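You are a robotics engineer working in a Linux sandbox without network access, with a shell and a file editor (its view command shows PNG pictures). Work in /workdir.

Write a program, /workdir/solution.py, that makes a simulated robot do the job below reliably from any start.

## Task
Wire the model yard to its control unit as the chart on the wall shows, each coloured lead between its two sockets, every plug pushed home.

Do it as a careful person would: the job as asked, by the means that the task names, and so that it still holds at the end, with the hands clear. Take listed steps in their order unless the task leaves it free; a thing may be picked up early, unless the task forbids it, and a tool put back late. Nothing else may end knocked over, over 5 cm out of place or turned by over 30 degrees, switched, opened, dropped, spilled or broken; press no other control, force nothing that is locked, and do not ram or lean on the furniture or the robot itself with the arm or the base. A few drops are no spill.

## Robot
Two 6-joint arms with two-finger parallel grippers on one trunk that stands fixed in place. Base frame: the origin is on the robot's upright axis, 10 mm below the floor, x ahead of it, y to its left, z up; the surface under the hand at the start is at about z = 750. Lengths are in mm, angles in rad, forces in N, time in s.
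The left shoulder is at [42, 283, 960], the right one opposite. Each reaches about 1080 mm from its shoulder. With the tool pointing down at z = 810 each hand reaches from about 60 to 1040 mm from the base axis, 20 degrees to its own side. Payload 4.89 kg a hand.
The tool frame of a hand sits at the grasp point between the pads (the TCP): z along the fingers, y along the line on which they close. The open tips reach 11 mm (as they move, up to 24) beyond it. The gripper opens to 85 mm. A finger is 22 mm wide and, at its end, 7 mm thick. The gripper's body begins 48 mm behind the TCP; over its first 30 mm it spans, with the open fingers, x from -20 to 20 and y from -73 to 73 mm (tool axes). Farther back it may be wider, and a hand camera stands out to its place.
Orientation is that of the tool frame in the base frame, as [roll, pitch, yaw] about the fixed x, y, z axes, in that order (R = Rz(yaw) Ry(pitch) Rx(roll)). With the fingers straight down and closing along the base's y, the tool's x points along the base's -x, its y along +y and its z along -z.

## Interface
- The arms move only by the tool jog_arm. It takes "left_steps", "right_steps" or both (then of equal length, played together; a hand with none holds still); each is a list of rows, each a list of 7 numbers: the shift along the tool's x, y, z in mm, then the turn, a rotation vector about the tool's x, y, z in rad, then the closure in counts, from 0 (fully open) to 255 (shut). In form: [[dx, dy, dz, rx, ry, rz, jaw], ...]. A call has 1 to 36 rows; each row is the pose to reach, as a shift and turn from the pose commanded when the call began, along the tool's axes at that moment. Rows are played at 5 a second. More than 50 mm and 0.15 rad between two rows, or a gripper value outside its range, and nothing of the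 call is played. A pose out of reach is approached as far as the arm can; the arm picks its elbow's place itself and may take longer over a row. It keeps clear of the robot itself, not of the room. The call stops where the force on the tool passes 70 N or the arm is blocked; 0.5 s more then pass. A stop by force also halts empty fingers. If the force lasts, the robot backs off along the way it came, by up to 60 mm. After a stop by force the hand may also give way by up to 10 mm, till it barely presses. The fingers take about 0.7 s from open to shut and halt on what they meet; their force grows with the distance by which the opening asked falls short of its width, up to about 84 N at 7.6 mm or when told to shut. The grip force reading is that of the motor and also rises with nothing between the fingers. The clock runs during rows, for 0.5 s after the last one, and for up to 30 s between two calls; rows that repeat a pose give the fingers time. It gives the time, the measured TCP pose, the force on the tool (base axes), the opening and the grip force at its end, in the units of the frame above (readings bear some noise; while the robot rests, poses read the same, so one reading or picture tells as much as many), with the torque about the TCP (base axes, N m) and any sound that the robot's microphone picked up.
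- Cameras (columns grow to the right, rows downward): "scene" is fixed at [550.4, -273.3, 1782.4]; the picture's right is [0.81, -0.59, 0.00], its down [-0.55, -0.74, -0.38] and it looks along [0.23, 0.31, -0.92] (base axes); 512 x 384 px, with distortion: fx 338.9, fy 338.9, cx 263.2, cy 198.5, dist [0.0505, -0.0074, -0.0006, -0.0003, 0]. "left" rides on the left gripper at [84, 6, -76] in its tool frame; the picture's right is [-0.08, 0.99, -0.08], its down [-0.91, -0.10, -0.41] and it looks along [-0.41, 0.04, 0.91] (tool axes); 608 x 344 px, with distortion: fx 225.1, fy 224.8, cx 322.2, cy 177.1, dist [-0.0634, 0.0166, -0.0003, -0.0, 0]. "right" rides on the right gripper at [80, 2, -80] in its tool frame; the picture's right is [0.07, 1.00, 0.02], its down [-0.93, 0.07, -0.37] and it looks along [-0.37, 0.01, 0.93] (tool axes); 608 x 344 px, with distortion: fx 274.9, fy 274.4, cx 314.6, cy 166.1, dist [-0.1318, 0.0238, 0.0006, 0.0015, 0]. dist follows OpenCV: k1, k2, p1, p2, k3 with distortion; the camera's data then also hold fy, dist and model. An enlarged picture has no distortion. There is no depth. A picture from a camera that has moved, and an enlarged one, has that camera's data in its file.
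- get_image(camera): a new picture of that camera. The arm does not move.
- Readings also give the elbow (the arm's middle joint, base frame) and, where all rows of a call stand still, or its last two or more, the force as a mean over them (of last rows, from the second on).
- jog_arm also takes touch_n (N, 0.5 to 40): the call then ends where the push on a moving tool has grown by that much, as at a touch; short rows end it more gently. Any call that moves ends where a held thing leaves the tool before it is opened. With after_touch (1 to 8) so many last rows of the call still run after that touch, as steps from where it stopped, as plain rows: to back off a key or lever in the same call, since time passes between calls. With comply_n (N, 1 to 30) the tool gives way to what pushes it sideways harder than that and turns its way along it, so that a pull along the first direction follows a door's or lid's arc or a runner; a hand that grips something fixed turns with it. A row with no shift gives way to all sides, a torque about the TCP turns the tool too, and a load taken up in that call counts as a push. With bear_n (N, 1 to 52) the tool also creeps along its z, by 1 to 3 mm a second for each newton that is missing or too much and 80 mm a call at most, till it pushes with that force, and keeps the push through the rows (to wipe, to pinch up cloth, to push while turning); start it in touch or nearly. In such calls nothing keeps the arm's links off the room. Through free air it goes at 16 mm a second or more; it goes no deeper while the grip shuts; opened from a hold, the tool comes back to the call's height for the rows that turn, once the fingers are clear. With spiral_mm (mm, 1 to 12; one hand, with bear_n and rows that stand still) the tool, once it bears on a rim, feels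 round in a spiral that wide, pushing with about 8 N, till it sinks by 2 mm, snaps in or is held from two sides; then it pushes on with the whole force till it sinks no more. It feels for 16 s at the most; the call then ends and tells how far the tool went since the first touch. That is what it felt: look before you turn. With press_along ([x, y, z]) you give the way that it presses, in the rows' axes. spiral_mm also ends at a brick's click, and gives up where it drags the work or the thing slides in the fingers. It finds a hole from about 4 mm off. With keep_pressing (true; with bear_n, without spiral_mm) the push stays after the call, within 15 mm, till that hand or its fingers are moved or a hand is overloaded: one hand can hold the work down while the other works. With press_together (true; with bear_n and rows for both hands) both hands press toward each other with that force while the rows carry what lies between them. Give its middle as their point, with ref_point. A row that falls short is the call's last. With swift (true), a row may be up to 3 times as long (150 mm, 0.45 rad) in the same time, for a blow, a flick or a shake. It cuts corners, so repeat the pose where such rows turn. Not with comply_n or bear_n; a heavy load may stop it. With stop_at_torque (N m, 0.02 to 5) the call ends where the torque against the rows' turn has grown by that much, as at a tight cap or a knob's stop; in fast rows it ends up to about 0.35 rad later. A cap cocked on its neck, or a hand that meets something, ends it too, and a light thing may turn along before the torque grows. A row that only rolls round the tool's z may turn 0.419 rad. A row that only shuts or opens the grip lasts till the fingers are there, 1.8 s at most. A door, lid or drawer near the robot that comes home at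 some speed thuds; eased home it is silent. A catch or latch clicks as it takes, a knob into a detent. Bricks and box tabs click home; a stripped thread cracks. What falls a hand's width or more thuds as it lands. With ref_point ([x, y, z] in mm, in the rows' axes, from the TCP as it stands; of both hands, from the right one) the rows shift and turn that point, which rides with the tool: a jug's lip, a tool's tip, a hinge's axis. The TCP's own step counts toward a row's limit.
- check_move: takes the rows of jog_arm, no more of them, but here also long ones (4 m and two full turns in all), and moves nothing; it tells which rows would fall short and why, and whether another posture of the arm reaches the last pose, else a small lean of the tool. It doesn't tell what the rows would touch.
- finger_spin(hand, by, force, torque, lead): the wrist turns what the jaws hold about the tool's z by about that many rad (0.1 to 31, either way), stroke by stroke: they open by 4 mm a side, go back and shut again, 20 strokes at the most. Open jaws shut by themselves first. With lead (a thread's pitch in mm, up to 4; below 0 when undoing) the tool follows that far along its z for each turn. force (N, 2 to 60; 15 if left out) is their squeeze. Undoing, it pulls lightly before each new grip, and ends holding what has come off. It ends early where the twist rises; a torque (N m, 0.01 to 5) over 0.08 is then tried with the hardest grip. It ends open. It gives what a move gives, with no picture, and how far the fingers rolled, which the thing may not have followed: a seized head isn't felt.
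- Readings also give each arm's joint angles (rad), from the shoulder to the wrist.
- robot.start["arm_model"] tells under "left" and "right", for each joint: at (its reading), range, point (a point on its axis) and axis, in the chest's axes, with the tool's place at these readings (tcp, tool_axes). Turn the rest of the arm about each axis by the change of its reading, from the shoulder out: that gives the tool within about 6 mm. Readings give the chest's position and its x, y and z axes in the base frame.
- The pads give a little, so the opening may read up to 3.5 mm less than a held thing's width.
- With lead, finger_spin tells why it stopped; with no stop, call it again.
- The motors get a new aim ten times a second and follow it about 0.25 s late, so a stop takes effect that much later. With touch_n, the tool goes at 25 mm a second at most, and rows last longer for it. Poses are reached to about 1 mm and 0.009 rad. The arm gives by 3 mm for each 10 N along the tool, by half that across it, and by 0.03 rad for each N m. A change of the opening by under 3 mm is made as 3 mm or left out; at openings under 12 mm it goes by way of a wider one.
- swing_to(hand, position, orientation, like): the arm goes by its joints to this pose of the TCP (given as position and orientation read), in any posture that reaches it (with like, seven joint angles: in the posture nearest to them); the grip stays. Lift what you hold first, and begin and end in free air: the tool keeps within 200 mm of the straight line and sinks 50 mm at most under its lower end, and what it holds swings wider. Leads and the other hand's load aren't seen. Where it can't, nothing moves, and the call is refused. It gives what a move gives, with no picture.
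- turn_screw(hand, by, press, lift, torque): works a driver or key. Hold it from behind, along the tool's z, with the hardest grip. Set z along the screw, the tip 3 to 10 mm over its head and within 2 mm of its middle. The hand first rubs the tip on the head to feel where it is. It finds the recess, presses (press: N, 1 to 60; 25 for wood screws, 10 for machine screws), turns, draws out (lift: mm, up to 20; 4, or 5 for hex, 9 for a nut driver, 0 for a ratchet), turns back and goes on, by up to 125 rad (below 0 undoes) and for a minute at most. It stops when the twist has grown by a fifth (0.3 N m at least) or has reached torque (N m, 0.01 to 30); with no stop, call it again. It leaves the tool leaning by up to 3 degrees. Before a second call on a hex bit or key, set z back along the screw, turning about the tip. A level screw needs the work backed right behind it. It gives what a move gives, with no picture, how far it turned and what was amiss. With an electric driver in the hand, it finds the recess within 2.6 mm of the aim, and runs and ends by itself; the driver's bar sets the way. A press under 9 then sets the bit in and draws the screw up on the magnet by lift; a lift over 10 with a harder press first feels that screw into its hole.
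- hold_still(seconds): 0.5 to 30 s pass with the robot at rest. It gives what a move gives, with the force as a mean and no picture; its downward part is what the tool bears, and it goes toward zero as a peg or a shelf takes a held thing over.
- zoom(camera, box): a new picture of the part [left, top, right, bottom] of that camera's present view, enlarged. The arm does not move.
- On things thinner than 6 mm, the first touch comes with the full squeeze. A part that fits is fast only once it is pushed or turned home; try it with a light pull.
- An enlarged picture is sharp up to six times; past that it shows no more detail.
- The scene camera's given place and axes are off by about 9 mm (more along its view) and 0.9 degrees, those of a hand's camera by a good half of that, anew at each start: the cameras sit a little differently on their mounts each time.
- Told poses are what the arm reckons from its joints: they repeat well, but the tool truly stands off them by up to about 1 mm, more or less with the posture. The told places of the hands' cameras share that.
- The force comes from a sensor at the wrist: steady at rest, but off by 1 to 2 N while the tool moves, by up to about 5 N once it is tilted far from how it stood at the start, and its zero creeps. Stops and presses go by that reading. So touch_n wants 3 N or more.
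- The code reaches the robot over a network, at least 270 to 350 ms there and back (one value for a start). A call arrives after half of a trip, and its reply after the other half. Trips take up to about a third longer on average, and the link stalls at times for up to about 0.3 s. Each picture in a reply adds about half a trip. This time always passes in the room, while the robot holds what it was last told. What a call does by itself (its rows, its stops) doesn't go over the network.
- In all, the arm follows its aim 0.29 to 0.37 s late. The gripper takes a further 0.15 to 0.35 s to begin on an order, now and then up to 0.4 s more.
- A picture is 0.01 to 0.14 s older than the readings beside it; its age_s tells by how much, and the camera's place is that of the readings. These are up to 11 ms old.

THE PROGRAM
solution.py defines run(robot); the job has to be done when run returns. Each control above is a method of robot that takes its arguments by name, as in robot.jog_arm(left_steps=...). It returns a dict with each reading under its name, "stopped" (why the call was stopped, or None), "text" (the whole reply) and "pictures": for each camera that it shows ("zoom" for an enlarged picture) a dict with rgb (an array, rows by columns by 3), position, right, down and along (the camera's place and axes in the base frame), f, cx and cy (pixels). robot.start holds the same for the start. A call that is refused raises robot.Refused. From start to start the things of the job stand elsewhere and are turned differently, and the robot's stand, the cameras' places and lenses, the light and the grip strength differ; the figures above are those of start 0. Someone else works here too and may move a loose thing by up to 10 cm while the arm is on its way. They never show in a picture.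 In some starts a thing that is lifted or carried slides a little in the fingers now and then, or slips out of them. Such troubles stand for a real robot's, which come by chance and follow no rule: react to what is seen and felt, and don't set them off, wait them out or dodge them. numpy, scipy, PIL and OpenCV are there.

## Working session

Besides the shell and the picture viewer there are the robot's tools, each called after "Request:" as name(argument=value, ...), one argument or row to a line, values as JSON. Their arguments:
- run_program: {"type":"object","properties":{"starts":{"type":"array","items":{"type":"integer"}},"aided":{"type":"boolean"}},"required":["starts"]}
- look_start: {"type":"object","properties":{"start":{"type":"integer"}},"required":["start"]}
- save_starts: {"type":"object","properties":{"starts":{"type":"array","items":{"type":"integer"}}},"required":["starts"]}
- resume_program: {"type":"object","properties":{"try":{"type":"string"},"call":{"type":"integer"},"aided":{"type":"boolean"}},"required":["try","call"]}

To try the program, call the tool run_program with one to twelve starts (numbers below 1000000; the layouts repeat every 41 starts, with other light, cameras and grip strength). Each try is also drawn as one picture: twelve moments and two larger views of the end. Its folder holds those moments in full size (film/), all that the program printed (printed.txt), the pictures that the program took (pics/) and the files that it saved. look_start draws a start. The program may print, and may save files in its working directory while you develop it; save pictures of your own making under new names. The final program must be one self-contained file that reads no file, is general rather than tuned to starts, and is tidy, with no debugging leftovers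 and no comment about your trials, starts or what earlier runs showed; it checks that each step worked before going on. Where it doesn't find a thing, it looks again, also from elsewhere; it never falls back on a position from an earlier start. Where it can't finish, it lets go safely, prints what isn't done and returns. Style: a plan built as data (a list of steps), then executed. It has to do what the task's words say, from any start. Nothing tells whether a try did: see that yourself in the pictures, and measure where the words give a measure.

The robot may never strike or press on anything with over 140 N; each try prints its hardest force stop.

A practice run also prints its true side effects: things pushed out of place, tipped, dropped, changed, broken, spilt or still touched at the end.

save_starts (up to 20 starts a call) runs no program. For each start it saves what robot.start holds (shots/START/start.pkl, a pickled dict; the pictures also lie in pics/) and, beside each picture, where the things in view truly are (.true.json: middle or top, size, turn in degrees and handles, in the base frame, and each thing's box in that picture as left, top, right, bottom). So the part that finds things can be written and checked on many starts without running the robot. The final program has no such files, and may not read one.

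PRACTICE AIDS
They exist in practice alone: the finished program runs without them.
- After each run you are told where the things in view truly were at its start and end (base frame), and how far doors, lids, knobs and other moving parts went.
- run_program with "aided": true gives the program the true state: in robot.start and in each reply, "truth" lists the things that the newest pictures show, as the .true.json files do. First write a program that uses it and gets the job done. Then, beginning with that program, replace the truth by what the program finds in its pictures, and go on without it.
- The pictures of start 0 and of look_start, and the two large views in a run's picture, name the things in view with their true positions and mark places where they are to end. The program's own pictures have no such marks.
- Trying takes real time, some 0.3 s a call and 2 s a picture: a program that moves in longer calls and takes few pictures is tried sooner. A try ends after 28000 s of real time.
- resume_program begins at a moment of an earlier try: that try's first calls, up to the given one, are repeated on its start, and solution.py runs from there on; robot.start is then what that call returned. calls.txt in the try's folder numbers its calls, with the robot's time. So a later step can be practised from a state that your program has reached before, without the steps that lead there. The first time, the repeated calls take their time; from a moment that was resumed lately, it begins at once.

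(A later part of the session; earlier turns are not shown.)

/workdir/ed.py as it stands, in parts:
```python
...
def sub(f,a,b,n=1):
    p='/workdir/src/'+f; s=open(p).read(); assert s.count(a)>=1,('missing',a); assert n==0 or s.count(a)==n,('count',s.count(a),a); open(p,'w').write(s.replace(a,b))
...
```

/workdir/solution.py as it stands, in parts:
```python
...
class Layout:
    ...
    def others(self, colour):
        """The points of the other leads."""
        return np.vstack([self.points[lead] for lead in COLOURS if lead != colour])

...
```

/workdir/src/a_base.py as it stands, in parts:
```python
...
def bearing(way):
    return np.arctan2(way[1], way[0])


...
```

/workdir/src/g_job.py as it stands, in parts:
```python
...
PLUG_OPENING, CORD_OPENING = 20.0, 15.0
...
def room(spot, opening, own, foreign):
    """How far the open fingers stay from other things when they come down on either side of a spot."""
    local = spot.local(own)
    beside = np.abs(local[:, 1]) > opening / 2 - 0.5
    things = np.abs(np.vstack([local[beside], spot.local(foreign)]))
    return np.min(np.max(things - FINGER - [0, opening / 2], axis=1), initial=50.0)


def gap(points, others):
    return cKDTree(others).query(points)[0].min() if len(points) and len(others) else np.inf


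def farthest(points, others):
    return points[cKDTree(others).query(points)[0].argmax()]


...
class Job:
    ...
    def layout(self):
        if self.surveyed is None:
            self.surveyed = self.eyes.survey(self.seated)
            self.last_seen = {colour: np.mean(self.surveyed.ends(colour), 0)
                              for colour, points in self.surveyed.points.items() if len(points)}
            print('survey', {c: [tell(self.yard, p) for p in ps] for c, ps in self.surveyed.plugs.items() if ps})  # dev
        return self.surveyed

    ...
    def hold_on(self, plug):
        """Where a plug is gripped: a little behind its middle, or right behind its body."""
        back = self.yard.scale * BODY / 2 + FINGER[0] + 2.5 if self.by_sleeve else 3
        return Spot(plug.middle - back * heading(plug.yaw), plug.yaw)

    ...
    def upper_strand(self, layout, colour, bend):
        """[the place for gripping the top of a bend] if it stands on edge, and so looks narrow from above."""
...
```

```bash
cd /workdir && sed -n 880,1330p solution.py
```

```text
        """Whether the grip is too weak to push a plug by its sides."""
        return self.slides >= 2

    def layout(self):
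        if self.surveyed is None:
            self.surveyed = self.eyes.survey(self.seated)
            self.last_seen = {colour: np.mean(self.surveyed.ends(colour), 0)
                              for colour, points in self.surveyed.points.items() if len(points)}
        return self.surveyed

    def open_sockets(self, colour):
        return [socket for socket in self.wiring[colour] if socket not in self.seated]

    def is_loose(self, colour):
        return colour not in self.seated.values()

    def side_of(self, colour):
        points = self.layout().points[colour]
        return self.yard.side(points).mean() if len(points) else self.lane(colour)

    def lane(self, colour):
        """How far to the left the middle between the lead's sockets lies."""
        return self.yard.side(self.yard.sockets[list(self.wiring[colour])]).mean()

    def beyond_loop(self, colour, points):
        """How far points lie outside the place that a lead takes up once it is plugged in."""
        left, right = self.yard.side(self.yard.sockets[list(self.wiring[colour])])
        depth = 38 + np.sqrt(max(160 ** 2 - (left - right) ** 2 / 4, 0))
        sides = self.yard.side(points)
        return np.max([self.yard.out(points) - depth, sides - left, right - sides], 0)

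    def blockers(self, colour):
        """The loose leads that this one would come to lie on, but for those that would not be moved."""
        return [lead for lead, points in self.layout().points.items()
                if lead != colour and self.is_loose(lead) and self.failures[lead] < 6
                and np.sum(self.beyond_loop(colour, points) < 20) > 12]

    # ---- gripping

    def hold_on(self, plug):
        """Where a plug is gripped: a little behind its middle, or right behind its body."""
        back = self.yard.scale * BODY / 2 + FINGER[0] + 2.5 if self.by_sleeve else 3
        return Spot(plug.middle - back * heading(plug.yaw), plug.yaw)

    def plug_grip(self, plug, pitch):
        """The hand's pose around a level plug, the tips 2 mm short of its underside."""
        depth = (self.yard.scale * GIRTH / 2 - 2 - FINGER[0] * np.sin(pitch)) / np.cos(pitch)
        return pose(self.hold_on(plug).middle + (TIPS - depth) * turn(plug.yaw, pitch)[:, 2], plug.yaw, pitch)

    def home(self, socket, pitch):
        """The hand's pose around a plug that is home in this socket."""
        middle = self.yard.sockets[socket] - self.yard.scale * BODY / 2 * self.yard.inward
        return self.plug_grip(Spot(raised(middle, self.yard.middle[2] + 0.6), self.yard.yaw), pitch)

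    def pitch_for(self, hand, socket):
        """The least lean with which the hand reaches the socket, or None."""
        return next((pitch for pitch in np.arange(0, 0.4, 0.04)
                     if self.eyes.allows(hand, self.home(socket, pitch))), None)

    def take(self, hand, at, opening, least, most):
        """Comes down on something and grips it; its width has to lie between least and most."""
        rig = self.rig
        self.surveyed, self.inspected, rig.snapped = None, False, False
        self.missed.append(at[:3] - TIPS * turn(*at[3:])[:, 2])
        self.eyes.travel({hand: at + pose(22 * UP)}, opening)
        rig.settle(hand, at + pose(22 * UP))
        if rig.move(hand, at, step=4, touch_n=6) and rig.at(hand)[2] > at[2] + 2.6:
            raise Trouble("the fingers came down on something")
        self.holder = hand
        if not least - 3.6 < rig.grip(hand, SHUT) / self.yard.scale < most + 1.6:
            raise Trouble(f"the fingers shut on {rig.width(hand):.1f} mm")

    def take_cord(self, hand, at, opening):
        """Grips a cord; one that stands in the air is felt for from above."""
        while at[2] > self.yard.table + TIPS + 15:
            with suppress(Trouble):
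                return self.take(hand, at, opening, CORD, CORD)
            self.rig.grip(hand, opening)
            at = at - pose(11 * UP)
        return self.take(hand, at, opening, CORD, CORD)

    def carry(self, hand, *goals, **options):
        """Moves what the hand holds, and checks that it is still held."""
        width = self.rig.width(hand)
        stopped = self.rig.move(hand, *goals, **options)
        if self.rig.width(hand) < max(width - 6, 0.3):
            raise Trouble("the lead slipped out of the fingers")
        if stopped:
            raise Trouble(f"the hand was {stopped}")

    def release(self, hand):
        """Opens a little, and wide once the tips are over what lies beside them."""
        rig = self.rig
        rig.grip(hand, max(CORD_OPENING, rig.width(hand) + 9))
        rig.move(hand, rig.aim[hand] + pose(14 * UP), step=10)
        rig.grip(hand, 55.0)
        self.holder = None
        rig.move(hand, rig.aim[hand] + pose(60 * UP), step=19)

    # ---- moving a loose lead

    def cord_spots(self, layout, colour):
        """The places where the fingertips can go to grip a lead's bare cord."""
        own, foreign, found = layout.points[colour], layout.others(colour), []
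        plugs = [plug.middle for plug in layout.plugs[colour] if plug.match > 0.72]
        for point in own[::3]:
            near = own[np.linalg.norm(own - point, axis=1) < 11]
            if len(near) >= 12 and gap([point], plugs) > 42:
                spread, axes = np.linalg.eigh(np.cov(near[:, :2].T))
                spot = Spot(raised(near.mean(0), self.yard.table - 0.7), bearing(axes[:, 1]), opening=CORD_OPENING)
                if spread[0] < 8 and spread[1] > 25:
                    found.append(replace(spot, room=room(spot, spot.opening, own, foreign)))
        return [spot for spot in found if spot.room > 0 and gap([spot.middle], self.missed) > 18]

    def upper_strand(self, layout, colour, bend):
        """[the place for gripping the top of a bend] if it stands on edge, and so looks narrow from above."""
        own = layout.points[colour]
        way = own[np.linalg.norm(own - bend, axis=1) < 70].mean(0) - bend
        spot = Spot(raised(bend + 42 * heading(bearing(way)), self.yard.table + 29), bearing(way))
        along, across = np.abs(spot.local(own)).T
        width = 2 * across[along < FINGER[0]].max(initial=0)
        if not (0 < width < 32 and np.linalg.norm(way) > 25 and gap([spot.middle], self.missed) > 18):
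            return []
        return [replace(spot, opening=width + 14, room=room(spot, width + 14, own, layout.others(colour)))]

    def cord_grips(self, hand, spot):
        grips = [pose(spot.middle + TIPS * UP, spot.yaw + turns * np.pi) for turns in (-1, 0, 1)]
        return [at for at in grips if self.eyes.allows(hand, at)]

    def places(self, colour, wishes, earlier=()):
        """[(cost, spot)] for laying a lead's plugs near a wish, out of the earlier leads' way; the best first."""
        yard = self.yard
        spots = [Spot(yard.point(out, side, 0), yard.yaw + yaw)
                 for out, side, yaw in product(range(120, 301, 15), range(-420, 421, 15), (0, 0.3, -0.3))]
        outline = np.array(list(product(range(-190, 71, 20), (-40, 0, 40), [0])))
        covered = np.array([spot.middle + outline @ turn(spot.yaw).T for spot in spots])
        space = cKDTree(self.layout().others(colour)).query(covered, distance_upper_bound=50)[0].min(1)
        costs = np.array([gap([spot.middle], wishes) + 100 * abs(spot.yaw - yard.yaw) for spot in spots])
        for lead in earlier:
            space = np.minimum(space, self.beyond_loop(lead, covered).min(1))
            costs += 1.5 * np.maximum(0, 130 - np.abs(yard.side(covered).mean(1) - self.lane(lead)))
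        costs += 0.3 * np.maximum(0, 50 - space) ** 2
        return [(costs[k], spots[k]) for k in np.argsort(costs)]

    def lay_path(self, grip, ends, bend, place):
        """Lifts a lead by its cord till it hangs, then lays it down flat, with its ends at the place."""
        uneven, ahead = np.linalg.norm((grip[:3] - bend)[:2]), heading(place.yaw)
        reach = 178 * self.yard.scale + uneven
        toward = (np.mean(ends, 0) - grip[:3]) * [1, 1, 0]
        across = grip[3] + np.copysign(np.pi / 2, toward @ heading(grip[3] + np.pi / 2))
        end = pose(place.middle - (reach - uneven / 2) * ahead + TIPS * UP, grip[3] + wrap(place.yaw - across))
        return [grip + pose(0.1 * toward + 90 * UP), grip + pose(0.5 * toward + (reach + 65) * UP)] + [
            end + pose(before * ahead + height * UP) for before, height in (
                (reach + 20, reach + 65), (reach + 20, reach + 25), (60, 0.55 * reach), (0, 20), (0, 2.3))]

    def best_move(self, hand, spot, ends, bend, places):
        """(cost, grip, path, place) of the best way for this hand to take a lead to one of the places."""
        grips = [grip for grip in self.cord_grips(hand, spot)
                 if self.eyes.allows(hand, self.lay_path(grip, ends, bend, places[0][1])[1])]
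        for (cost, place), grip in product(places, sorted(grips, key=lambda at: abs(at[3]))):
            path = self.lay_path(grip, ends, bend, place)
            if all(self.eyes.allows(hand, at) for at in (path[-1] - pose(40 * heading(0)), path[-1], path[2])):
                return cost, grip, path, place
        return np.inf, None, None, None

    def shift(self, colour, places):
        """Takes a loose lead by its bend and lays it at one of the places."""
        layout = self.layout()
        ends = layout.ends(colour)
        bend = farthest(layout.points[colour], ends)
        wanted = cheapest((gap([spot.middle], [bend]) - 3 * min(spot.room, 6), spot)
                          for spot in self.cord_spots(layout, colour) + self.upper_strand(layout, colour, bend)
                          if any(self.cord_grips(hand, spot) for hand in HANDS))
        if wanted is None:
            raise Trouble(f"the {colour} cord lies free nowhere")
        hand = cheapest((self.best_move(hand, wanted, ends, bend, places)[0] - 0.01 * side * self.yard.side(bend), hand)
                        for hand, side in HANDS.items())
        seen = self.eyes.scan(hand, wanted.middle, self.seated)
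        spots = self.cord_spots(seen, colour)
        if len(seen.points[colour]) and gap([tip := farthest(seen.points[colour], ends)], [bend]) < 45:
            spots = self.upper_strand(seen, colour, tip) or spots
        spot = cheapest((gap([spot.middle], [wanted.middle]) - 2 * min(spot.room, 5), spot) for spot in spots)
        grip = None
        if spot and gap([spot.middle], [wanted.middle]) < 100:
            _, grip, path, place = self.best_move(hand, spot, ends, bend, places)
        if grip is None:
            self.missed.append(wanted.middle)
            raise Trouble(f"the {colour} cord cannot be gripped where it was seen")
        self.take_cord(hand, grip, spot.opening)
        self.carry(hand, *path[:2], step=20, touch_n=8)
        self.carry(hand, path[2], step=20)
        self.carry(hand, *path[3:], step=15)
        self.release(hand)
        self.last_seen[colour] = place.middle

    def set_aside(self, colour, earlier):
        """Takes a lead back from where the leads that are plugged in earlier will hang."""
        sides = (self.lane(colour), self.side_of(colour))
        self.shift(colour, self.places(colour, [self.yard.point(260, side, 0) for side in sides], earlier))

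    def fetch(self, colour):
        """Brings a lead in front of its sockets, unless it lies well where it is or is hard to move."""
        layout, yard, lane = self.layout(), self.yard, self.lane(colour)
        if self.blockers(colour):
            raise Trouble(f"other leads lie in the {colour} lead's place")
        plugs = layout.plugs[colour]
        handy = (len(plugs) == 2 and gap(layout.points[colour], layout.others(colour)) > 8
                 and all(abs(yard.side(plug.middle) - lane) < 150 and 115 < yard.out(plug.middle) < 320
                         and abs(plug.yaw - yard.yaw) < 0.9 and plug.match > 0.8
                         and self.best_way([plug], self.wiring[colour]) for plug in plugs))
        may_stay = (handy, False, True)[self.failures[colour] % 3]
        if not (may_stay and self.best_way(self.free_plugs(layout, colour), self.wiring[colour])):
            self.shift(colour, self.places(colour, [yard.point(190, lane, 0)]))

    # ---- plugging in

    def free_plugs(self, layout, colour):
        """The plugs that lie clear enough to be gripped, from the left."""
        plugs = [replace(plug, room=room(self.hold_on(plug), PLUG_OPENING, layout.points[colour], layout.others(colour)))
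                 for plug in layout.plugs[colour] if plug.match > 0.72 and gap([plug.middle], self.missed) > 10]
        return sorted((plug for plug in plugs if plug.room > 1.5), key=lambda plug: -self.yard.side(plug.middle))

    def best_way(self, plugs, sockets):
        """(plug, hand, grip, socket) for taking one of the plugs to one of the sockets, or None."""
        pairs = zip(plugs, sockets) if len(plugs) == len(sockets) else product(plugs, sockets)
        found = []
        for (plug, socket), (hand, side) in product(pairs, HANDS.items()):
            pitch = self.pitch_for(hand, socket)
            for askew in () if pitch is None else (0, 0.15, -0.15, 2 * np.pi, -2 * np.pi):
                grip = self.plug_grip(Spot(plug.middle, plug.yaw + askew), pitch)
                if self.eyes.allows(hand, grip):
                    cost = (gap([plug.middle], self.yard.sockets[[socket]]) + 200 * pitch + 20 * abs(askew)
                            - 8 * min(plug.room, 8) - 300 * min(plug.match, 0.9) - 5 * side * np.sign(ROW[socket]))
                    found.append((cost, (plug, hand, grip, socket)))
        return cheapest(found)

    def look_at_plugs(self, colour):
        """The layout around the lead's loose plugs, from close by."""
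        for _ in range(4):
            if colour not in self.last_seen:
                seen = self.layout()
            if colour not in self.last_seen:
                break
            point = self.last_seen.pop(colour)
            seen = self.eyes.scan(self.eyes.hand_near(point), point, self.seated)
            if seen.plugs[colour]:
                self.last_seen[colour] = np.mean(seen.ends(colour), 0)
                if gap([point], [self.last_seen[colour]]) < 65:
                    break
        return seen

    def nudge(self, colour, seen):
        """Takes a plug that is hemmed in by the cord behind it, and lays it where there is room."""
        yard, options = self.yard, []
        anchors = yard.sockets[[socket for socket, lead in self.seated.items() if lead == colour]]
        for plug in seen.plugs[colour]:
            own = seen.points[colour]
            behind = plug.middle - 50 * heading(plug.yaw)
            spot = cheapest((gap([spot.middle], [behind]) + 2 * abs(plug.local(spot.middle)[1]) - 3 * min(spot.room, 5),
                             spot) for spot in self.cord_spots(seen, colour))
            if spot is None or gap([spot.middle], [behind]) > 90:
                continue
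            things = np.vstack([seen.others(colour), own[np.abs(plug.local(own)[:, 1]) > 9]])
            for distance, way, hand in product((35, 60, 85), np.arange(12) * np.pi / 6, HANDS):
                step = distance * heading(way)
                goal = plug.middle + step
                if 70 < yard.out(goal) < 400 and np.all(np.linalg.norm(anchors - goal, axis=1) < 320 * yard.scale):
                    cost = (0.1 * distance - min(gap([goal], things), 40) + 0.1 * gap([spot.middle], [behind])
                            + 0.1 * abs(yard.out(goal) - 230) + 3 * (hand != self.eyes.hand_near(goal)))
                    options += [(cost + abs(grip[3]), (hand, grip, step, goal)) for grip in self.cord_grips(hand, spot)
                                if self.eyes.allows(hand, grip + pose(step))]
        if not options:
            return
        hand, grip, step, self.last_seen[colour] = cheapest(options)
        self.take_cord(hand, grip, CORD_OPENING)
        self.carry(hand, grip + pose(40 * UP), grip + pose(step + 40 * UP), grip + pose(step + 5 * UP), step=10)
        self.release(hand)

    def push(self, hand, socket, home, stages=PUSHES):
        """Pushes the held plug till it snaps in; gives how far short of home the hand stays.

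        A plug that sticks in the hole sits askew, so its tail is lowered."""
        rig, inward = self.rig, self.yard.inward
        bottom = self.yard.sockets[socket] + PIN * inward

        def pin(at):
            return carried(bottom, home, at)

        rig.move(hand, home + pose(3 * inward), step=1.5, touch_n=7)
        for force, tilt, most in stages:
            lag = pin(rig.at(hand)) - pin(rig.aim[hand])
            sideways = 0 if self.by_sleeve else lag - lag @ inward * inward
            shift = sideways + GIVE * (force + rig.force(hand) @ inward) * inward
            stopped = rig.strain(hand, tilted(rig.aim[hand], pin(rig.aim[hand]), tilt) + pose(shift))
            short = (bottom - pin(rig.at(hand))) @ inward
            if rig.snapped or stopped or not -SLIDE < short < most:
                break
        rig.strain(hand, rig.aim[hand] + pose(pin(rig.at(hand)) - pin(rig.aim[hand]) + inward))
        return short

    def take_plug(self, colour):
        """Grips one of the lead's loose plugs; gives the hand, the socket and the hand's pose there."""
        for nudges_left in (2, 1, 0):
            seen = self.look_at_plugs(colour)
            way = self.best_way(self.free_plugs(seen, colour), self.open_sockets(colour))
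            if way:
                plug, hand, grip, socket = way
                self.take(hand, grip, PLUG_OPENING, NECK if self.by_sleeve else GIRTH,
                          DIAGONAL if plug.room > 4 else GIRTH)
                mate = max((end.middle for end in seen.plugs[colour]), key=lambda end: gap([end], [plug.middle]))
                pull = self.yard.sockets[socket] - mate
                self.last_seen[colour] = mate + pull * [1, 1, 0] * max(0.08, 1 - 240 / np.linalg.norm(pull))
                on_edge = max(0, self.rig.width(hand) - self.yard.scale * GIRTH) / 2
                return hand, socket, self.home(socket, grip[4]) + pose((self.rig.at(hand)[2] - grip[2] - on_edge) * UP)
            if nudges_left:
                self.nudge(colour, seen)
        for socket in set(self.wiring[colour]) & set(self.seated):
            self.unplug(socket)
        raise Trouble(f"no {colour} plug lies free")

    def plug_in(self, colour):
        """Puts one of the lead's loose plugs into one of its sockets."""
        rig, yard = self.rig, self.yard
        hand, socket, home = self.take_plug(colour)
        home = tilted(home, yard.sockets[socket] + PIN * yard.inward, 0.05)
        start, back = rig.aim[hand], pose(-(PIN + 4) * yard.inward)
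        over = home + 3 * back + pose(25 * UP)
        self.carry(hand, raised(start, over[2]), over, home + 1.5 * back, home + back, step=25)
        for left, up in SEARCH:
            aim = home + pose(left * yard.left + up * UP)
            rig.settle(hand, aim + back)
            short = self.push(hand, socket, aim)
            if rig.snapped:
                self.seated[socket] = colour
                return self.release(hand)
            self.carry(hand, aim + 1.5 * back, step=5)
            if short <= -SLIDE:
                self.slides += 1
                break
        self.put_down(hand, start)
        raise Trouble(f"the {colour} plug did not go in")

    def put_down(self, hand, at):
        """Lays the plug that the hand holds in front of a socket back on the table."""
        over = self.rig.at(hand) + pose(25 * (UP - self.yard.inward))
        self.carry(hand, over, raised(at, over[2]), at + pose(2 * UP), step=5, touch_n=10)
        self.release(hand)

    def take_seated(self, socket):
        """Grips the plug in a socket; gives the hand and its pose."""
        hand = "left" if ROW[socket] > 0 else "right"
        home = self.home(socket, self.pitch_for(hand, socket) or 0.0)
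        self.take(hand, home, PLUG_OPENING, NECK if self.by_sleeve else GIRTH, DIAGONAL)
        return hand, home

    def unplug(self, socket):
        hand, home = self.take_seated(socket)
        self.carry(hand, home - pose(25 * self.yard.inward), step=4)
        del self.seated[socket]
        self.rig.popped = False
        self.put_down(hand, home - pose(230 * self.yard.inward + 39 * self.yard.scale * UP))

    def inspect(self):
        """Looks at every plug; one that does not look home is felt for and pushed again."""
        self.rig.popped = False
        for socket in self.eyes.doubtful_sockets(self.seated):
            try:
                hand, home = self.take_seated(socket)
            except Trouble:
                if self.holder and self.rig.width(self.holder) < NECK:
                    del self.seated[socket]
                raise
            self.push(hand, socket, home, PUSHES[:3])
            self.release(hand)
        self.inspected = True

    # ---- the plan

    def read_chart(self):
        self.wiring = self.eyes.read_wiring()

    def let_go(self):
        """Lowers and releases whatever may be held."""
        self.surveyed, self.last_seen = None, {}
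        if self.holder:
            at = self.rig.at(self.holder)
            with suppress(self.rig.robot.Refused):
                self.rig.move(self.holder, raised(at, min(at[2], self.yard.table + TIPS + 14)), step=5, touch_n=6)
                self.release(self.holder)

    def withdraw(self):
        self.eyes.travel({}, OPEN)

    def plan(self):
        """The steps that are still to be done, as far as they can be told now: [(action, *arguments)]."""
        eyes = self.eyes
        if len(eyes.palettes) < len(HANDS):
            return [(eyes.find_yard,), (eyes.measure_sockets,), (self.read_chart,), (eyes.learn_colours,)]
        if self.rig.popped:
            return [(self.inspect,)]
        unwired = [colour for colour in self.wiring if self.open_sockets(colour) and self.failures[colour] < PATIENCE]
        if unwired and self.surveyed is None:
            return [(self.layout,)]
        order = sorted(unwired, key=lambda lead: (
            self.failures[lead] // 3, self.is_loose(lead), abs(self.side_of(lead) - self.lane(lead))))
        steps, cleared = [], set()
        for colour in order:
            cleared.add(colour)
            for lead in self.blockers(colour):
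                if lead not in cleared:
                    steps.append((self.set_aside, lead, tuple(order[:order.index(lead)])))
                    cleared.add(lead)
            if self.is_loose(colour):
                steps.append((self.fetch, colour))
            steps += [(self.plug_in, colour) for _ in self.open_sockets(colour)]
        return steps + [(self.inspect,)] if steps or not self.inspected else []

    def execute(self, steps):
        """Does the steps in turn, up to the first that does not work."""
        for action, *arguments in steps:
            try:
                before = len(self.missed)
                action(*arguments)
                del self.missed[before:]
                if self.rig.popped:
                    raise Trouble("a plug was heard coming out")
            except (Trouble, self.rig.robot.Refused, *UNREADABLE) as trouble:
                print(f"{action.__name__}: {trouble}")
                self.failures[arguments[0] if arguments else None] += 1
                self.let_go()
                return

    def finish(self):
        """Plans and executes; after a step that did not work, plans anew from what is seen."""
        while self.failures[None] < PATIENCE and (steps := self.plan()):
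            self.execute(steps)
        if self.yard:
            self.execute([(self.withdraw,)])
        undone = [colour for colour in COLOURS if colour not in self.wiring or self.open_sockets(colour)]
        if undone:
            print("Not done: these leads are not plugged in at both ends:", ", ".join(undone))
        elif not self.inspected:
            print("Not done: the plugs could not be checked.")


def run(robot):
    Job(robot).finish()
```

```bash
cd /workdir && cat ed.py && cat final.py && grep -n "np.arctan2(way\[1\], way\[0\])" src/*.py && grep -n "tip := " src/*.py && grep -n "plugs = \[replace(plug" src/*.py
```

```text
import re
def sub(f,a,b,n=1):
    p='/workdir/src/'+f; s=open(p).read(); assert s.count(a)>=1,('missing',a); assert n==0 or s.count(a)==n,('count',s.count(a),a); open(p,'w').write(s.replace(a,b))
def fn(f,name,new):
    "replace a def (or class) by new text"
    p='/workdir/src/'+f; L=open(p).read().split('\n')
    i=[k for k,l in enumerate(L) if re.match(r'\s*(def|class) %s\b'%name,l)]; assert len(i)==1,(name,i); i=i[0]
    ind=len(L[i])-len(L[i].lstrip()); j=i+1
    while j<len(L) and (not L[j].strip() or len(L[j])-len(L[j].lstrip())>ind): j+=1
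    while not L[j-1].strip(): j-=1
    new=new.strip('\n')
    open(p,'w').write('\n'.join(L[:i]+(new.split('\n') if new else [])+L[j+(0 if new else 1):]))
import re, glob
text = ''.join(open(f).read() for f in sorted(glob.glob('/workdir/src/[a-h]*.py')))
text = ''.join(l for l in text.splitlines(True) if not l.rstrip().endswith('# dev'))
text = text[:text.index('def main(robot):')] + 'def run(robot):\n    Job(robot).finish()\n'
open('/workdir/solution.py', 'w').write(text)
compile(text, 'solution.py', 'exec')
print(len(text.splitlines()), 'lines; long:', [k + 1 for k, l in enumerate(text.splitlines()) if len(l) > 120])
src/a_base.py:42:    return np.arctan2(way[1], way[0])
src/a_base.py:168:        plane = np.arctan2(way[1], way[0]) + self.side * np.arcsin(min(1.0, self.inset / np.linalg.norm(way)))
src/g_job.py:239:        if len(seen.points[colour]) and gap([tip := farthest(seen.points[colour], ends)], [bend]) < 45:
src/g_job.py:279:        plugs = [replace(plug, room=room(self.hold_on(plug), PLUG_OPENING, layout.points[colour], layout.others(colour)))
```

```bash
cd /workdir && sed -n 234,244p src/g_job.py && sed -n 276,283p src/g_job.py && python - <<'E'
from ed import *
sub('a_base.py',"plane = np.arctan2(way[1], way[0]) + self.side","plane = bearing(way) + self.side")
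sub('g_job.py',"""        if len(seen.points[colour]) and gap([tip := farthest(seen.points[colour], ends)], [bend]) < 45:
            spots = self.upper_strand(seen, colour, tip) or spots
""","""        if len(seen.points[colour]):
            tip = farthest(seen.points[colour], ends)
            if gap([tip], [bend]) < 45:
                spots = self.upper_strand(seen, colour, tip) or spots
""")
sub('g_job.py',"""        plugs = [replace(plug, room=room(self.hold_on(plug), PLUG_OPENING, layout.points[colour], layout.others(colour)))
""","""        own, foreign = layout.points[colour], layout.others(colour)
        plugs = [replace(plug, room=room(self.hold_on(plug), PLUG_OPENING, own, foreign))
""")
E
python final.py; python -m pyflakes solution.py 2>&1 | head; md5sum solution.py
```

```text
            raise Trouble(f"the {colour} cord lies free nowhere")
        hand = cheapest((self.best_move(hand, wanted, ends, bend, places)[0] - 0.01 * side * self.yard.side(bend), hand)
                        for hand, side in HANDS.items())
        seen = self.eyes.scan(hand, wanted.middle, self.seated)
        spots = self.cord_spots(seen, colour)
        if len(seen.points[colour]) and gap([tip := farthest(seen.points[colour], ends)], [bend]) < 45:
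            spots = self.upper_strand(seen, colour, tip) or spots
        spot = cheapest((gap([spot.middle], [wanted.middle]) - 2 * min(spot.room, 5), spot) for spot in spots)
        grip = None
        if spot and gap([spot.middle], [wanted.middle]) < 100:
            _, grip, path, place = self.best_move(hand, spot, ends, bend, places)

    def free_plugs(self, layout, colour):
        """The plugs that lie clear enough to be gripped, from the left."""
        plugs = [replace(plug, room=room(self.hold_on(plug), PLUG_OPENING, layout.points[colour], layout.others(colour)))
                 for plug in layout.plugs[colour] if plug.match > 0.72 and gap([plug.middle], self.missed) > 10]
        return sorted((plug for plug in plugs if plug.room > 1.5), key=lambda plug: -self.yard.side(plug.middle))

    def best_way(self, plugs, sockets):
1329 lines; long: []
python3.13: No module named pyflakes
5dead3dc37dc712239ed3b80e076a177  solution.py
```

Request:
run_program(
  starts=[24,25,26,27,28,29,30,31,32,33,34,35],
)

```text
start 24: the program ran to its end; ended at 1037 s after 497 calls; force stops 0; side effects: none; picture: runs/040_start24/film.png
truly, at the start (base frame, mm): green lead middle [663.0, 178.0, 742.0]; green plug middle [775.0, 178.0, 745.0], turned -104.0 degrees; green plug middle [762.0, 124.0, 745.0], turned -104.0 degrees; red lead middle [631.0, 28.0, 743.0]; red plug middle [735.0, 75.0, 745.0], turned -79.0 degrees; red plug middle [741.0, 20.0, 745.0], turned -81.0 degrees; yellow lead middle [598.0, -40.0, 743.0]; yellow plug middle [711.0, -49.0, 745.0], turned -110.0 degrees; yellow plug middle [692.0, -103.0, 745.0], turned -110.0 degrees; blue lead middle [678.0, -195.0, 742.0]; blue plug middle [792.0, -185.0, 745.0],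 turned -100.0 degrees; blue plug middle [779.0, -240.0, 745.0], turned -94.0 degrees; orange lead middle [595.0, -248.0, 743.0]; orange plug middle [711.0, -219.0, 746.0], turned -87.0 degrees; orange plug middle [696.0, -284.0, 745.0], turned -89.0 degrees; white lead middle [603.0, -517.0, 742.0]
truly, at the end (base frame, mm): green lead middle [688.0, -248.0, 761.0]; green plug middle [798.0, -202.0, 782.0], turned -98.0 degrees; green plug middle [786.0, -322.0, 782.0], turned -98.0 degrees; red lead middle [742.0, 62.0, 760.0]; red plug middle [851.0, 154.0, 782.0], turned -98.0 degrees; red plug middle [819.0, -59.0, 782.0], turned -98.0 degrees; yellow lead middle [699.0, -250.0, 762.0]; yellow plug middle [806.0, -155.0, 782.0], turned -97.0 degrees; yellow plug middle [779.0, -369.0, 782.0], turned -98.0 degrees; blue lead middle [731.0, 62.0, 760.0]; blue plug middle [845.0, 107.0, 782.0], turned -98.0 degrees; blue plug middle [825.0, -12.0, 782.0], turned -98.0 degrees; orange lead middle [682.0, -321.0, 759.0]; orange plug middle [791.0, -250.0, 782.0], turned -98.0 degrees; orange plug middle [773.0, -417.0, 782.0], turned -98.0 degrees; white lead middle [725.0, -9.0, 762.0]

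start 25: the program ran to its end; ended at 1014 s after 488 calls; force stops 0; side effects: none; picture: runs/040_start25/film.png
truly, at the start (base frame, mm): green lead middle [594.0, 270.0, 745.0]; green plug middle [707.0, 247.0, 748.0], turned -109.0 degrees; green plug middle [683.0, 217.0, 748.0], turned -105.0 degrees; red lead middle [606.0, 161.0, 745.0]; red plug middle [712.0, 130.0, 748.0], turned -124.0 degrees; red plug middle [685.0, 81.0, 748.0], turned -121.0 degrees; yellow lead middle [610.0, 56.0, 745.0]; yellow plug middle [720.0, 35.0, 748.0], turned -115.0 degrees; yellow plug middle [697.0, -16.0, 748.0], turned -115.0 degrees; blue lead middle [643.0, -61.0, 745.0]; blue plug middle [755.0, -73.0, 748.0], turned -110.0 degrees; blue plug middle [735.0, -125.0, 748.0], turned -110.0 degrees; orange lead middle [627.0, -221.0, 745.0]; orange plug middle [727.0, -169.0, 748.0], turned -77.0 degrees; orange plug middle [739.0, -224.0, 748.0], turned -77.0 degrees; white lead middle [495.0, -290.0, 745.0]
truly, at the end (base frame, mm): green lead middle [675.0, -184.0, 764.0]; green plug middle [783.0, -136.0, 784.0], turned -96.0 degrees; green plug middle [777.0, -252.0, 783.0], turned -96.0 degrees; red lead middle [718.0, 119.0, 763.0]; red plug middle [827.0, 210.0, 784.0], turned -96.0 degrees; red plug middle [798.0, 3.0, 784.0], turned -97.0 degrees; yellow lead middle [685.0, -185.0, 764.0]; yellow plug middle [788.0, -90.0, 784.0], turned -95.0 degrees; yellow plug middle [772.0, -298.0, 784.0], turned -97.0 degrees; blue lead middle [753.0, 148.0, 773.0]; blue plug middle [822.0, 164.0, 784.0], turned 174.0 degrees; blue plug middle [803.0, 49.0, 784.0], turned -97.0 degrees; orange lead middle [672.0, -254.0, 762.0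]; orange plug middle [778.0, -183.0, 784.0], turned -96.0 degrees; orange plug middle [767.0, -345.0, 784.0], turned -96.0 degrees; white lead middle [705.0, 49.0, 764.0]

start 26: the program ran to its end; ended at 1082 s after 504 calls; force stops 0; side effects: none; picture: runs/040_start26/film.png
truly, at the start (base frame, mm): green lead middle [577.0, 271.0, 742.0]; green plug middle [678.0, 320.0, 745.0], turned -78.0 degrees; green plug middle [690.0, 266.0, 745.0], turned -78.0 degrees; red lead middle [601.0, 172.0, 742.0]; red plug middle [699.0, 227.0, 745.0], turned -75.0 degrees; red plug middle [714.0, 173.0, 745.0], turned -75.0 degrees; yellow lead middle [617.0, 97.0, 742.0]; yellow plug middle [723.0, 134.0, 745.0], turned -85.0 degrees; yellow plug middle [728.0, 78.0, 745.0], turned -86.0 degrees; blue lead middle [713.0, 49.0, 742.0]; blue plug middle [801.0, 120.0, 745.0], turned -66.0 degrees; blue plug middle [824.0, 68.0, 745.0], turned -66.0 degrees; orange lead middle [752.0, -115.0, 742.0]; orange plug middle [821.0, -26.0, 745.0], turned -52.0 degrees; orange plug middle [855.0, -70.0, 745.0], turned -52.0 degrees; white lead middle [727.0, -297.0, 742.0]
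truly, at the end (base frame, mm): green lead middle [771.0, -122.0, 762.0]; green plug middle [859.0, -40.0, 781.0], turned -78.0 degrees; green plug middle [888.0, -157.0, 782.0], turned -78.0 degrees; red lead middle [719.0, 189.0, 760.0]; red plug middle [791.0, 313.0, 781.0], turned -78.0 degrees; red plug middle [831.0, 101.0, 781.0], turned -79.0 degrees; yellow lead middle [781.0, -119.0, 762.0]; yellow plug middle [851.0, 7.0, 781.0], turned -78.0 degrees; yellow plug middle [898.0, -204.0, 781.0], turned -79.0 degrees; blue lead middle [709.0, 186.0, 760.0]; blue plug middle [801.0, 266.0, 781.0], turned -78.0 degrees; blue plug middle [822.0, 148.0, 782.0], turned -78.0 degrees; orange lead middle [790.0, -190.0, 759.0]; orange plug middle [870.0, -87.0, 781.0], turned -78.0 degrees; orange plug middle [907.0, -251.0, 782.0], turned -79.0 degrees; white lead middle [726.0, 117.0, 761.0]

start 27: the program ran to its end; ended at 1102 s after 510 calls; force stops 0; side effects: none; picture: runs/040_start27/film.png
truly, at the start (base frame, mm): green lead middle [703.0, 408.0, 744.0]; green plug middle [807.0, 367.0, 747.0], turned -126.0 degrees; green plug middle [774.0, 321.0, 747.0], turned -126.0 degrees; red lead middle [600.0, 248.0, 744.0]; red plug middle [705.0, 208.0, 747.0], turned -126.0 degrees; red plug middle [673.0, 162.0, 747.0], turned -126.0 degrees; yellow lead middle [588.0, 8.0, 744.0]; yellow plug middle [687.0, 61.0, 747.0], turned -77.0 degrees; yellow plug middle [700.0, 6.0, 747.0], turned -77.0 degrees; blue lead middle [659.0, -43.0, 746.0]; blue plug middle [769.0, -7.0, 747.0], turned -95.0 degrees; blue plug middle [764.0, -63.0, 747.0], turned -95.0 degrees; orange lead middle [663.0, -88.0, 744.0]; orange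 plug middle [766.0, -132.0, 747.0], turned -128.0 degrees; orange plug middle [732.0, -176.0, 747.0], turned -128.0 degrees; white lead middle [659.0, -347.0, 744.0]
truly, at the end (base frame, mm): green lead middle [691.0, -125.0, 763.0]; green plug middle [795.0, -66.0, 783.0], turned -91.0 degrees; green plug middle [798.0, -185.0, 783.0], turned -90.0 degrees; red lead middle [705.0, 185.0, 761.0]; red plug middle [802.0, 289.0, 783.0], turned -90.0 degrees; red plug middle [796.0, 76.0, 783.0], turned -91.0 degrees; yellow lead middle [701.0, -126.0, 764.0]; yellow plug middle [795.0, -19.0, 784.0], turned -90.0 degrees; yellow plug middle [798.0, -232.0, 783.0], turned -91.0 degrees; blue lead middle [695.0, 177.0, 763.0]; blue plug middle [802.0, 242.0, 783.0], turned -90.0 degrees; blue plug middle [796.0, 123.0, 783.0], turned -91.0 degrees; orange lead middle [695.0, -191.0, 762.0]; orange plug middle [794.0, -114.0, 783.0], turned -90.0 degrees; orange plug middle [797.0, -279.0, 783.0], turned -91.0 degrees; white lead middle [697.0, 113.0, 763.0]

start 28: the program ran to its end; ended at 1181 s after 539 calls; force stops 0; side effects: none; picture: runs/040_start28/film.png
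truly, at the start (base frame, mm): green lead middle [675.0, 285.0, 745.0]; green plug middle [785.0, 308.0, 749.0], turned -92.0 degrees; green plug middle [782.0, 252.0, 749.0], turned -92.0 degrees; red lead middle [713.0, 199.0, 745.0]; red plug middle [824.0, 222.0, 749.0], turned -93.0 degrees; red plug middle [820.0, 166.0, 749.0], turned -93.0 degrees; yellow lead middle [707.0, 132.0, 747.0]; yellow plug middle [818.0, 119.0, 749.0], turned -110.0 degrees; yellow plug middle [801.0, 69.0, 749.0], turned -113.0 degrees; blue lead middle [695.0, -20.0, 745.0]; blue plug middle [799.0, 21.0, 749.0], turned -83.0 degrees; blue plug middle [806.0, -35.0, 749.0], turned -83.0 degrees; orange lead middle [709.0, -180.0, 745.0]; orange plug middle [814.0, -141.0, 749.0], turned -84.0 degrees; orange plug middle [820.0, -196.0, 749.0], turned -84.0 degrees; white lead middle [638.0, -282.0, 745.0]
truly, at the end (base frame, mm): green lead middle [759.0, -161.0, 764.0]; green plug middle [859.0, -100.0, 784.0], turned -89.0 degrees; green plug middle [868.0, -216.0, 784.0], turned -89.0 degrees; red lead middle [761.0, 145.0, 763.0]; red plug middle [856.0, 251.0, 784.0], turned -88.0 degrees; red plug middle [856.0, 41.0, 784.0], turned -89.0 degrees; yellow lead middle [768.0, -162.0, 765.0]; yellow plug middle [858.0, -53.0, 784.0], turned -88.0 degrees; yellow plug middle [869.0, -263.0, 784.0], turned -89.0 degrees; blue lead middle [752.0, 144.0, 763.0]; blue plug middle [858.0, 204.0, 784.0], turned -88.0 degrees; blue plug middle [855.0, 87.0, 784.0], turned -89.0 degrees; orange lead middle [765.0, -233.0, 763.0]; orange plug middle [861.0, -147.0, 784.0], turned -88.0 degrees; orange plug middle [870.0, -310.0, 784.0], turned -89.0 degrees; white lead middle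 [756.0, 74.0, 765.0]

start 29: the program ran to its end; ended at 1168 s after 525 calls; force stops 0; side effects: none; picture: runs/040_start29/film.png
truly, at the start (base frame, mm): green lead middle [692.0, 321.0, 744.0]; green plug middle [805.0, 319.0, 747.0], turned -106.0 degrees; green plug middle [790.0, 265.0, 747.0], turned -106.0 degrees; red lead middle [666.0, 172.0, 744.0]; red plug middle [779.0, 179.0, 747.0], turned -101.0 degrees; red plug middle [768.0, 124.0, 747.0], turned -101.0 degrees; yellow lead middle [717.0, 38.0, 744.0]; yellow plug middle [816.0, 92.0, 747.0], turned -76.0 degrees; yellow plug middle [830.0, 38.0, 747.0], turned -76.0 degrees; blue lead middle [749.0, -109.0, 744.0]; blue plug middle [844.0, -49.0, 747.0], turned -72.0 degrees; blue plug middle [861.0, -102.0, 747.0], turned -72.0 degrees; orange lead middle [719.0, -227.0, 744.0]; orange plug middle [822.0, -182.0, 747.0], turned -81.0 degrees; orange plug middle [831.0, -238.0, 747.0], turned -80.0 degrees; white lead middle [631.0, -313.0, 745.0]
truly, at the end (base frame, mm): green lead middle [794.0, -139.0, 763.0]; green plug middle [890.0, -69.0, 783.0], turned -83.0 degrees; green plug middle [907.0, -186.0, 783.0], turned -83.0 degrees; red lead middle [770.0, 169.0, 762.0]; red plug middle [854.0, 284.0, 783.0], turned -83.0 degrees; red plug middle [873.0, 72.0, 783.0], turned -84.0 degrees; yellow lead middle [805.0, -139.0, 763.0]; yellow plug middle [884.0, -22.0, 783.0], turned -83.0 degrees; yellow plug middle [913.0, -232.0, 783.0], turned -84.0 degrees; blue lead middle [760.0, 167.0, 761.0]; blue plug middle [860.0, 237.0, 783.0], turned -83.0 degrees; blue plug middle [868.0, 119.0, 783.0], turned -83.0 degrees; orange lead middle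 [807.0, -211.0, 761.0]; orange plug middle [895.0, -116.0, 783.0], turned -83.0 degrees; orange plug middle [919.0, -279.0, 783.0], turned -84.0 degrees; white lead middle [771.0, 98.0, 764.0]

start 30: the program ran to its end; ended at 1037 s after 500 calls; force stops 0; side effects: none; picture: runs/040_start30/film.png
truly, at the start (base frame, mm): green lead middle [697.0, 241.0, 733.0]; green plug middle [808.0, 258.0, 736.0], turned -95.0 degrees; green plug middle [803.0, 203.0, 736.0], turned -95.0 degrees; red lead middle [629.0, 132.0, 733.0]; red plug middle [727.0, 188.0, 736.0], turned -75.0 degrees; red plug middle [742.0, 134.0, 736.0], turned -75.0 degrees; yellow lead middle [605.0, 36.0, 733.0]; yellow plug middle [717.0, 30.0, 736.0], turned -107.0 degrees; yellow plug middle [701.0, -23.0, 736.0], turned -107.0 degrees; blue lead middle [606.0, -82.0, 733.0]; blue plug middle [718.0, -77.0, 736.0], turned -102.0 degrees; blue plug middle [707.0, -132.0, 736.0], turned -102.0 degrees; orange lead middle [567.0, -190.0, 733.0]; orange plug middle [678.0, -175.0, 736.0], turned -97.0 degrees; orange plug middle [672.0, -231.0, 736.0], turned -97.0 degrees; white lead middle [668.0, -449.0, 733.0]
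truly, at the end (base frame, mm): green lead middle [700.0, -158.0, 751.0]; green plug middle [805.0, -107.0, 771.0], turned -94.0 degrees; green plug middle [804.0, -224.0, 771.0], turned -94.0 degrees; red lead middle [732.0, 146.0, 750.0]; red plug middle [837.0, 243.0, 771.0], turned -94.0 degrees; red plug middle [816.0, 33.0, 772.0], turned -95.0 degrees; yellow lead middle [710.0, -161.0, 752.0]; yellow plug middle [810.0, -61.0, 772.0], turned -93.0 degrees; yellow plug middle [800.0, -271.0, 772.0], turned -94.0 degrees; blue lead middle [722.0, 150.0, 750.0]; blue plug middle [833.0, 196.0, 772.0], turned -94.0 degrees; blue plug middle [819.0, 80.0, 771.0], turned -94.0 degrees; orange lead middle [699.0, -230.0, 750.0]; orange plug middle [802.0, -154.0, 771.0], turned -94.0 degrees; orange plug middle [797.0, -317.0, 771.0], turned -94.0 degrees; white lead middle [721.0, 80.0, 752.0]
fetch: the fingers shut on 0.3 mm
fetch: the white cord cannot be gripped where it was seen

start 31: the program ran to its end; ended at 1038 s after 490 calls; force stops 0; side effects: none; picture: runs/040_start31/film.png
truly, at the start (base frame, mm): green lead middle [629.0, 329.0, 743.0]; green plug middle [737.0, 298.0, 746.0], turned -120.0 degrees; green plug middle [709.0, 250.0, 746.0], turned -120.0 degrees; red lead middle [632.0, 204.0, 743.0]; red plug middle [744.0, 190.0, 746.0], turned -111.0 degrees; red plug middle [724.0, 138.0, 746.0], turned -111.0 degrees; yellow lead middle [598.0, 93.0, 743.0]; yellow plug middle [710.0, 88.0, 746.0], turned -107.0 degrees; yellow plug middle [694.0, 35.0, 746.0], turned -107.0 degrees; blue lead middle [662.0, -11.0, 743.0]; blue plug middle [773.0, 10.0, 746.0], turned -94.0 degrees; blue plug middle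 [769.0, -46.0, 746.0], turned -94.0 degrees; orange lead middle [577.0, -124.0, 743.0]; orange plug middle [685.0, -91.0, 746.0], turned -87.0 degrees; orange plug middle [687.0, -147.0, 746.0], turned -87.0 degrees; white lead middle [606.0, -324.0, 743.0]
truly, at the end (base frame, mm): green lead middle [700.0, -148.0, 762.0]; green plug middle [804.0, -91.0, 783.0], turned -91.0 degrees; green plug middle [806.0, -210.0, 783.0], turned -92.0 degrees; red lead middle [717.0, 163.0, 761.0]; red plug middle [815.0, 268.0, 783.0], turned -91.0 degrees; red plug middle [807.0, 53.0, 783.0], turned -91.0 degrees; yellow lead middle [710.0, -149.0, 763.0]; yellow plug middle [805.0, -43.0, 783.0], turned -90.0 degrees; yellow plug middle [805.0, -258.0, 783.0], turned -92.0 degrees; blue lead middle [706.0, 163.0, 761.0]; blue plug middle [814.0, 221.0, 783.0], turned -91.0 degrees; blue plug middle [808.0, 101.0, 783.0], turned -91.0 degrees; orange lead middle [703.0, -221.0, 761.0]; orange plug middle [804.0, -139.0, 783.0], turned -91.0 degrees; orange plug middle [804.0, -306.0, 783.0], turned -92.0 degrees; white lead middle [708.0, 92.0, 763.0]

start 32: the program ran to its end; ended at 1244 s after 583 calls; force stops 0; side effects: none; picture: runs/040_start32/film.png
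truly, at the start (base frame, mm): green lead middle [590.0, 152.0, 735.0]; green plug middle [685.0, 211.0, 738.0], turned -72.0 degrees; green plug middle [702.0, 158.0, 738.0], turned -72.0 degrees; red lead middle [556.0, 72.0, 737.0]; red plug middle [681.0, 94.0, 738.0], turned -87.0 degrees; red plug middle [648.0, 28.0, 739.0], turned -95.0 degrees; yellow lead middle [590.0, 0.0, 735.0]; yellow plug middle [700.0, -29.0, 738.0], turned -118.0 degrees; yellow plug middle [670.0, -77.0, 738.0], turned -121.0 degrees; blue lead middle [642.0, -159.0, 735.0]; blue plug middle [735.0, -98.0, 738.0], turned -69.0 degrees; blue plug middle [755.0, -150.0, 738.0], turned -69.0 degrees; orange lead middle [546.0, -267.0, 735.0]; orange plug middle [641.0, -207.0, 738.0], turned -73.0 degrees; orange plug middle [658.0, -261.0, 738.0], turned -73.0 degrees; white lead middle [573.0, -364.0, 735.0]
truly, at the end (base frame, mm): green lead middle [655.0, -214.0, 754.0]; green plug middle [761.0, -160.0, 775.0], turned -93.0 degrees; green plug middle [758.0, -279.0, 775.0], turned -93.0 degrees; red lead middle [684.0, 96.0, 753.0]; red plug middle [786.0, 196.0, 775.0], turned -93.0 degrees; red plug middle [770.0, -17.0, 775.0], turned -94.0 degrees; yellow lead middle [666.0, -215.0, 753.0]; yellow plug middle [764.0, -113.0, 775.0], turned -93.0 degrees; yellow plug middle [756.0, -327.0, 775.0], turned -94.0 degrees; blue lead middle [674.0, 99.0, 753.0]; blue plug middle [784.0, 149.0, 775.0], turned -93.0 degrees; blue plug middle [772.0, 30.0, 775.0], turned -94.0 degrees; orange lead middle [655.0, -286.0, 753.0]; orange plug middle [758.0, -208.0, 775.0], turned -93.0 degrees; orange plug middle [753.0, -374.0, 775.0], turned -94.0 degrees; white lead middle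 [694.0, 26.0, 758.0]
plug_in: the fingers came down on something

start 33: the program ran to its end; ended at 1147 s after 528 calls; force stops 0; side effects: none; picture: runs/040_start33/film.png
truly, at the start (base frame, mm): green lead middle [503.0, 199.0, 739.0]; green plug middle [613.0, 226.0, 742.0], turned -91.0 degrees; green plug middle [613.0, 170.0, 742.0], turned -91.0 degrees; red lead middle [602.0, 127.0, 739.0]; red plug middle [718.0, 111.0, 742.0], turned -123.0 degrees; red plug middle [688.0, 64.0, 742.0], turned -123.0 degrees; yellow lead middle [626.0, 2.0, 739.0]; yellow plug middle [750.0, 19.0, 742.0], turned -88.0 degrees; yellow plug middle [719.0, -27.0, 742.0], turned -85.0 degrees; blue lead middle [674.0, -102.0, 739.0]; blue plug middle [784.0, -123.0, 742.0], turned -115.0 degrees; blue plug middle [762.0, -174.0, 742.0], turned -118.0 degrees; orange lead middle [629.0, -259.0, 739.0]; orange plug middle [739.0, -236.0, 742.0], turned -93.0 degrees; orange plug middle [737.0, -292.0, 742.0], turned -93.0 degrees; white lead middle [599.0, -397.0, 739.0]
truly, at the end (base frame, mm): green lead middle [728.0, -205.0, 758.0]; green plug middle [827.0, -137.0, 780.0], turned -86.0 degrees; green plug middle [838.0, -259.0, 779.0], turned -86.0 degrees; red lead middle [745.0, 111.0, 766.0]; red plug middle [802.0, 231.0, 780.0], turned -85.0 degrees; red plug middle [817.0, 11.0, 780.0], turned 92.0 degrees; yellow lead middle [739.0, -205.0, 759.0]; yellow plug middle [824.0, -88.0, 780.0], turned -85.0 degrees; yellow plug middle [842.0, -308.0, 779.0], turned -86.0 degrees; blue lead middle [704.0, 115.0, 759.0]; blue plug middle [805.0, 182.0, 780.0], turned -86.0 degrees; blue plug middle [813.0, 59.0, 779.0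], turned -86.0 degrees; orange lead middle [738.0, -279.0, 756.0]; orange plug middle [831.0, -186.0, 780.0], turned -86.0 degrees; orange plug middle [845.0, -357.0, 779.0], turned -86.0 degrees; white lead middle [713.0, 41.0, 759.0]

start 34: the program ran to its end; ended at 1014 s after 488 calls; force stops 0; side effects: none; picture: runs/040_start34/film.png
truly, at the start (base frame, mm): green lead middle [616.0, 279.0, 747.0]; green plug middle [721.0, 331.0, 748.0], turned -75.0 degrees; green plug middle [724.0, 271.0, 749.0], turned -76.0 degrees; red lead middle [678.0, 233.0, 745.0]; red plug middle [791.0, 226.0, 748.0], turned -107.0 degrees; red plug middle [774.0, 172.0, 748.0], turned -107.0 degrees; yellow lead middle [665.0, 98.0, 745.0]; yellow plug middle [776.0, 81.0, 748.0], turned -113.0 degrees; yellow plug middle [754.0, 29.0, 748.0], turned -113.0 degrees; blue lead middle [686.0, -61.0, 745.0]; blue plug middle [788.0, -13.0, 748.0], turned -80.0 degrees; blue plug middle [798.0, -69.0, 748.0], turned -80.0 degrees; orange lead middle [734.0, -146.0, 745.0]; orange plug middle [843.0, -118.0, 748.0], turned -90.0 degrees; orange plug middle [843.0, -174.0, 748.0], turned -90.0 degrees; white lead middle [698.0, -352.0, 745.0]
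truly, at the end (base frame, mm): green lead middle [758.0, -114.0, 764.0]; green plug middle [855.0, -46.0, 785.0], turned -85.0 degrees; green plug middle [871.0, -164.0, 785.0], turned -85.0 degrees; red lead middle [740.0, 195.0, 763.0]; red plug middle [827.0, 310.0, 785.0], turned -84.0 degrees; red plug middle [843.0, 96.0, 785.0], turned -85.0 degrees; yellow lead middle [769.0, -115.0, 765.0]; yellow plug middle [851.0, 1.0, 785.0], turned -84.0 degrees; yellow plug middle [875.0, -211.0, 785.0], turned -85.0 degrees; blue lead middle [730.0, 196.0, 763.0]; blue plug middle [831.0, 263.0, 785.0], turned -84.0 degrees; blue plug middle [838.0, 144.0, 785.0], turned -85.0 degrees; orange lead middle [770.0, -186.0, 762.0]; orange plug middle [860.0, -94.0, 785.0], turned -84.0 degrees; orange plug middle [880.0, -259.0, 785.0], turned -85.0 degrees; white lead middle [740.0, 123.0, 765.0]

start 35: the program ran to its end; ended at 1108 s after 509 calls; force stops 0; side effects: none; picture: runs/040_start35/film.png
truly, at the start (base frame, mm): green lead middle [636.0, 296.0, 744.0]; green plug middle [748.0, 280.0, 747.0], turned -113.0 degrees; green plug middle [726.0, 228.0, 747.0], turned -113.0 degrees; red lead middle [535.0, 150.0, 744.0]; red plug middle [648.0, 146.0, 747.0], turned -111.0 degrees; red plug middle [632.0, 91.0, 747.0], turned -106.0 degrees; yellow lead middle [625.0, 104.0, 744.0]; yellow plug middle [733.0, 70.0, 747.0], turned -121.0 degrees; yellow plug middle [704.0, 23.0, 747.0], turned -121.0 degrees; blue lead middle [609.0, -49.0, 744.0]; blue plug middle [722.0, -48.0, 747.0], turned -104.0 degrees; blue plug middle [708.0, -102.0, 747.0], turned -104.0 degrees; orange lead middle [626.0, -229.0, 744.0];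 orange plug middle [715.0, -157.0, 747.0], turned -64.0 degrees; orange plug middle [736.0, -209.0, 747.0], turned -64.0 degrees; white lead middle [620.0, -312.0, 745.0]
truly, at the end (base frame, mm): green lead middle [648.0, -192.0, 763.0]; green plug middle [756.0, -139.0, 784.0], turned -94.0 degrees; green plug middle [750.0, -260.0, 784.0], turned -93.0 degrees; red lead middle [679.0, 122.0, 762.0]; red plug middle [780.0, 225.0, 784.0], turned -93.0 degrees; red plug middle [764.0, 7.0, 784.0], turned -94.0 degrees; yellow lead middle [659.0, -194.0, 764.0]; yellow plug middle [759.0, -90.0, 784.0], turned -93.0 degrees; yellow plug middle [747.0, -308.0, 784.0], turned -95.0 degrees; blue lead middle [667.0, 122.0, 762.0]; blue plug middle [777.0, 177.0, 784.0], turned -93.0 degrees; blue plug middle [767.0, 56.0, 784.0], turned -94.0 degrees; orange lead middle [648.0, -267.0, 761.0]; orange plug middle [753.0, -187.0, 784.0], turned -93.0 degrees; orange plug middle [745.0, -357.0, 784.0], turned -94.0 degrees; white lead middle [666.0, 50.0, 764.0]
fetch: other leads lie in the yellow lead's place
```

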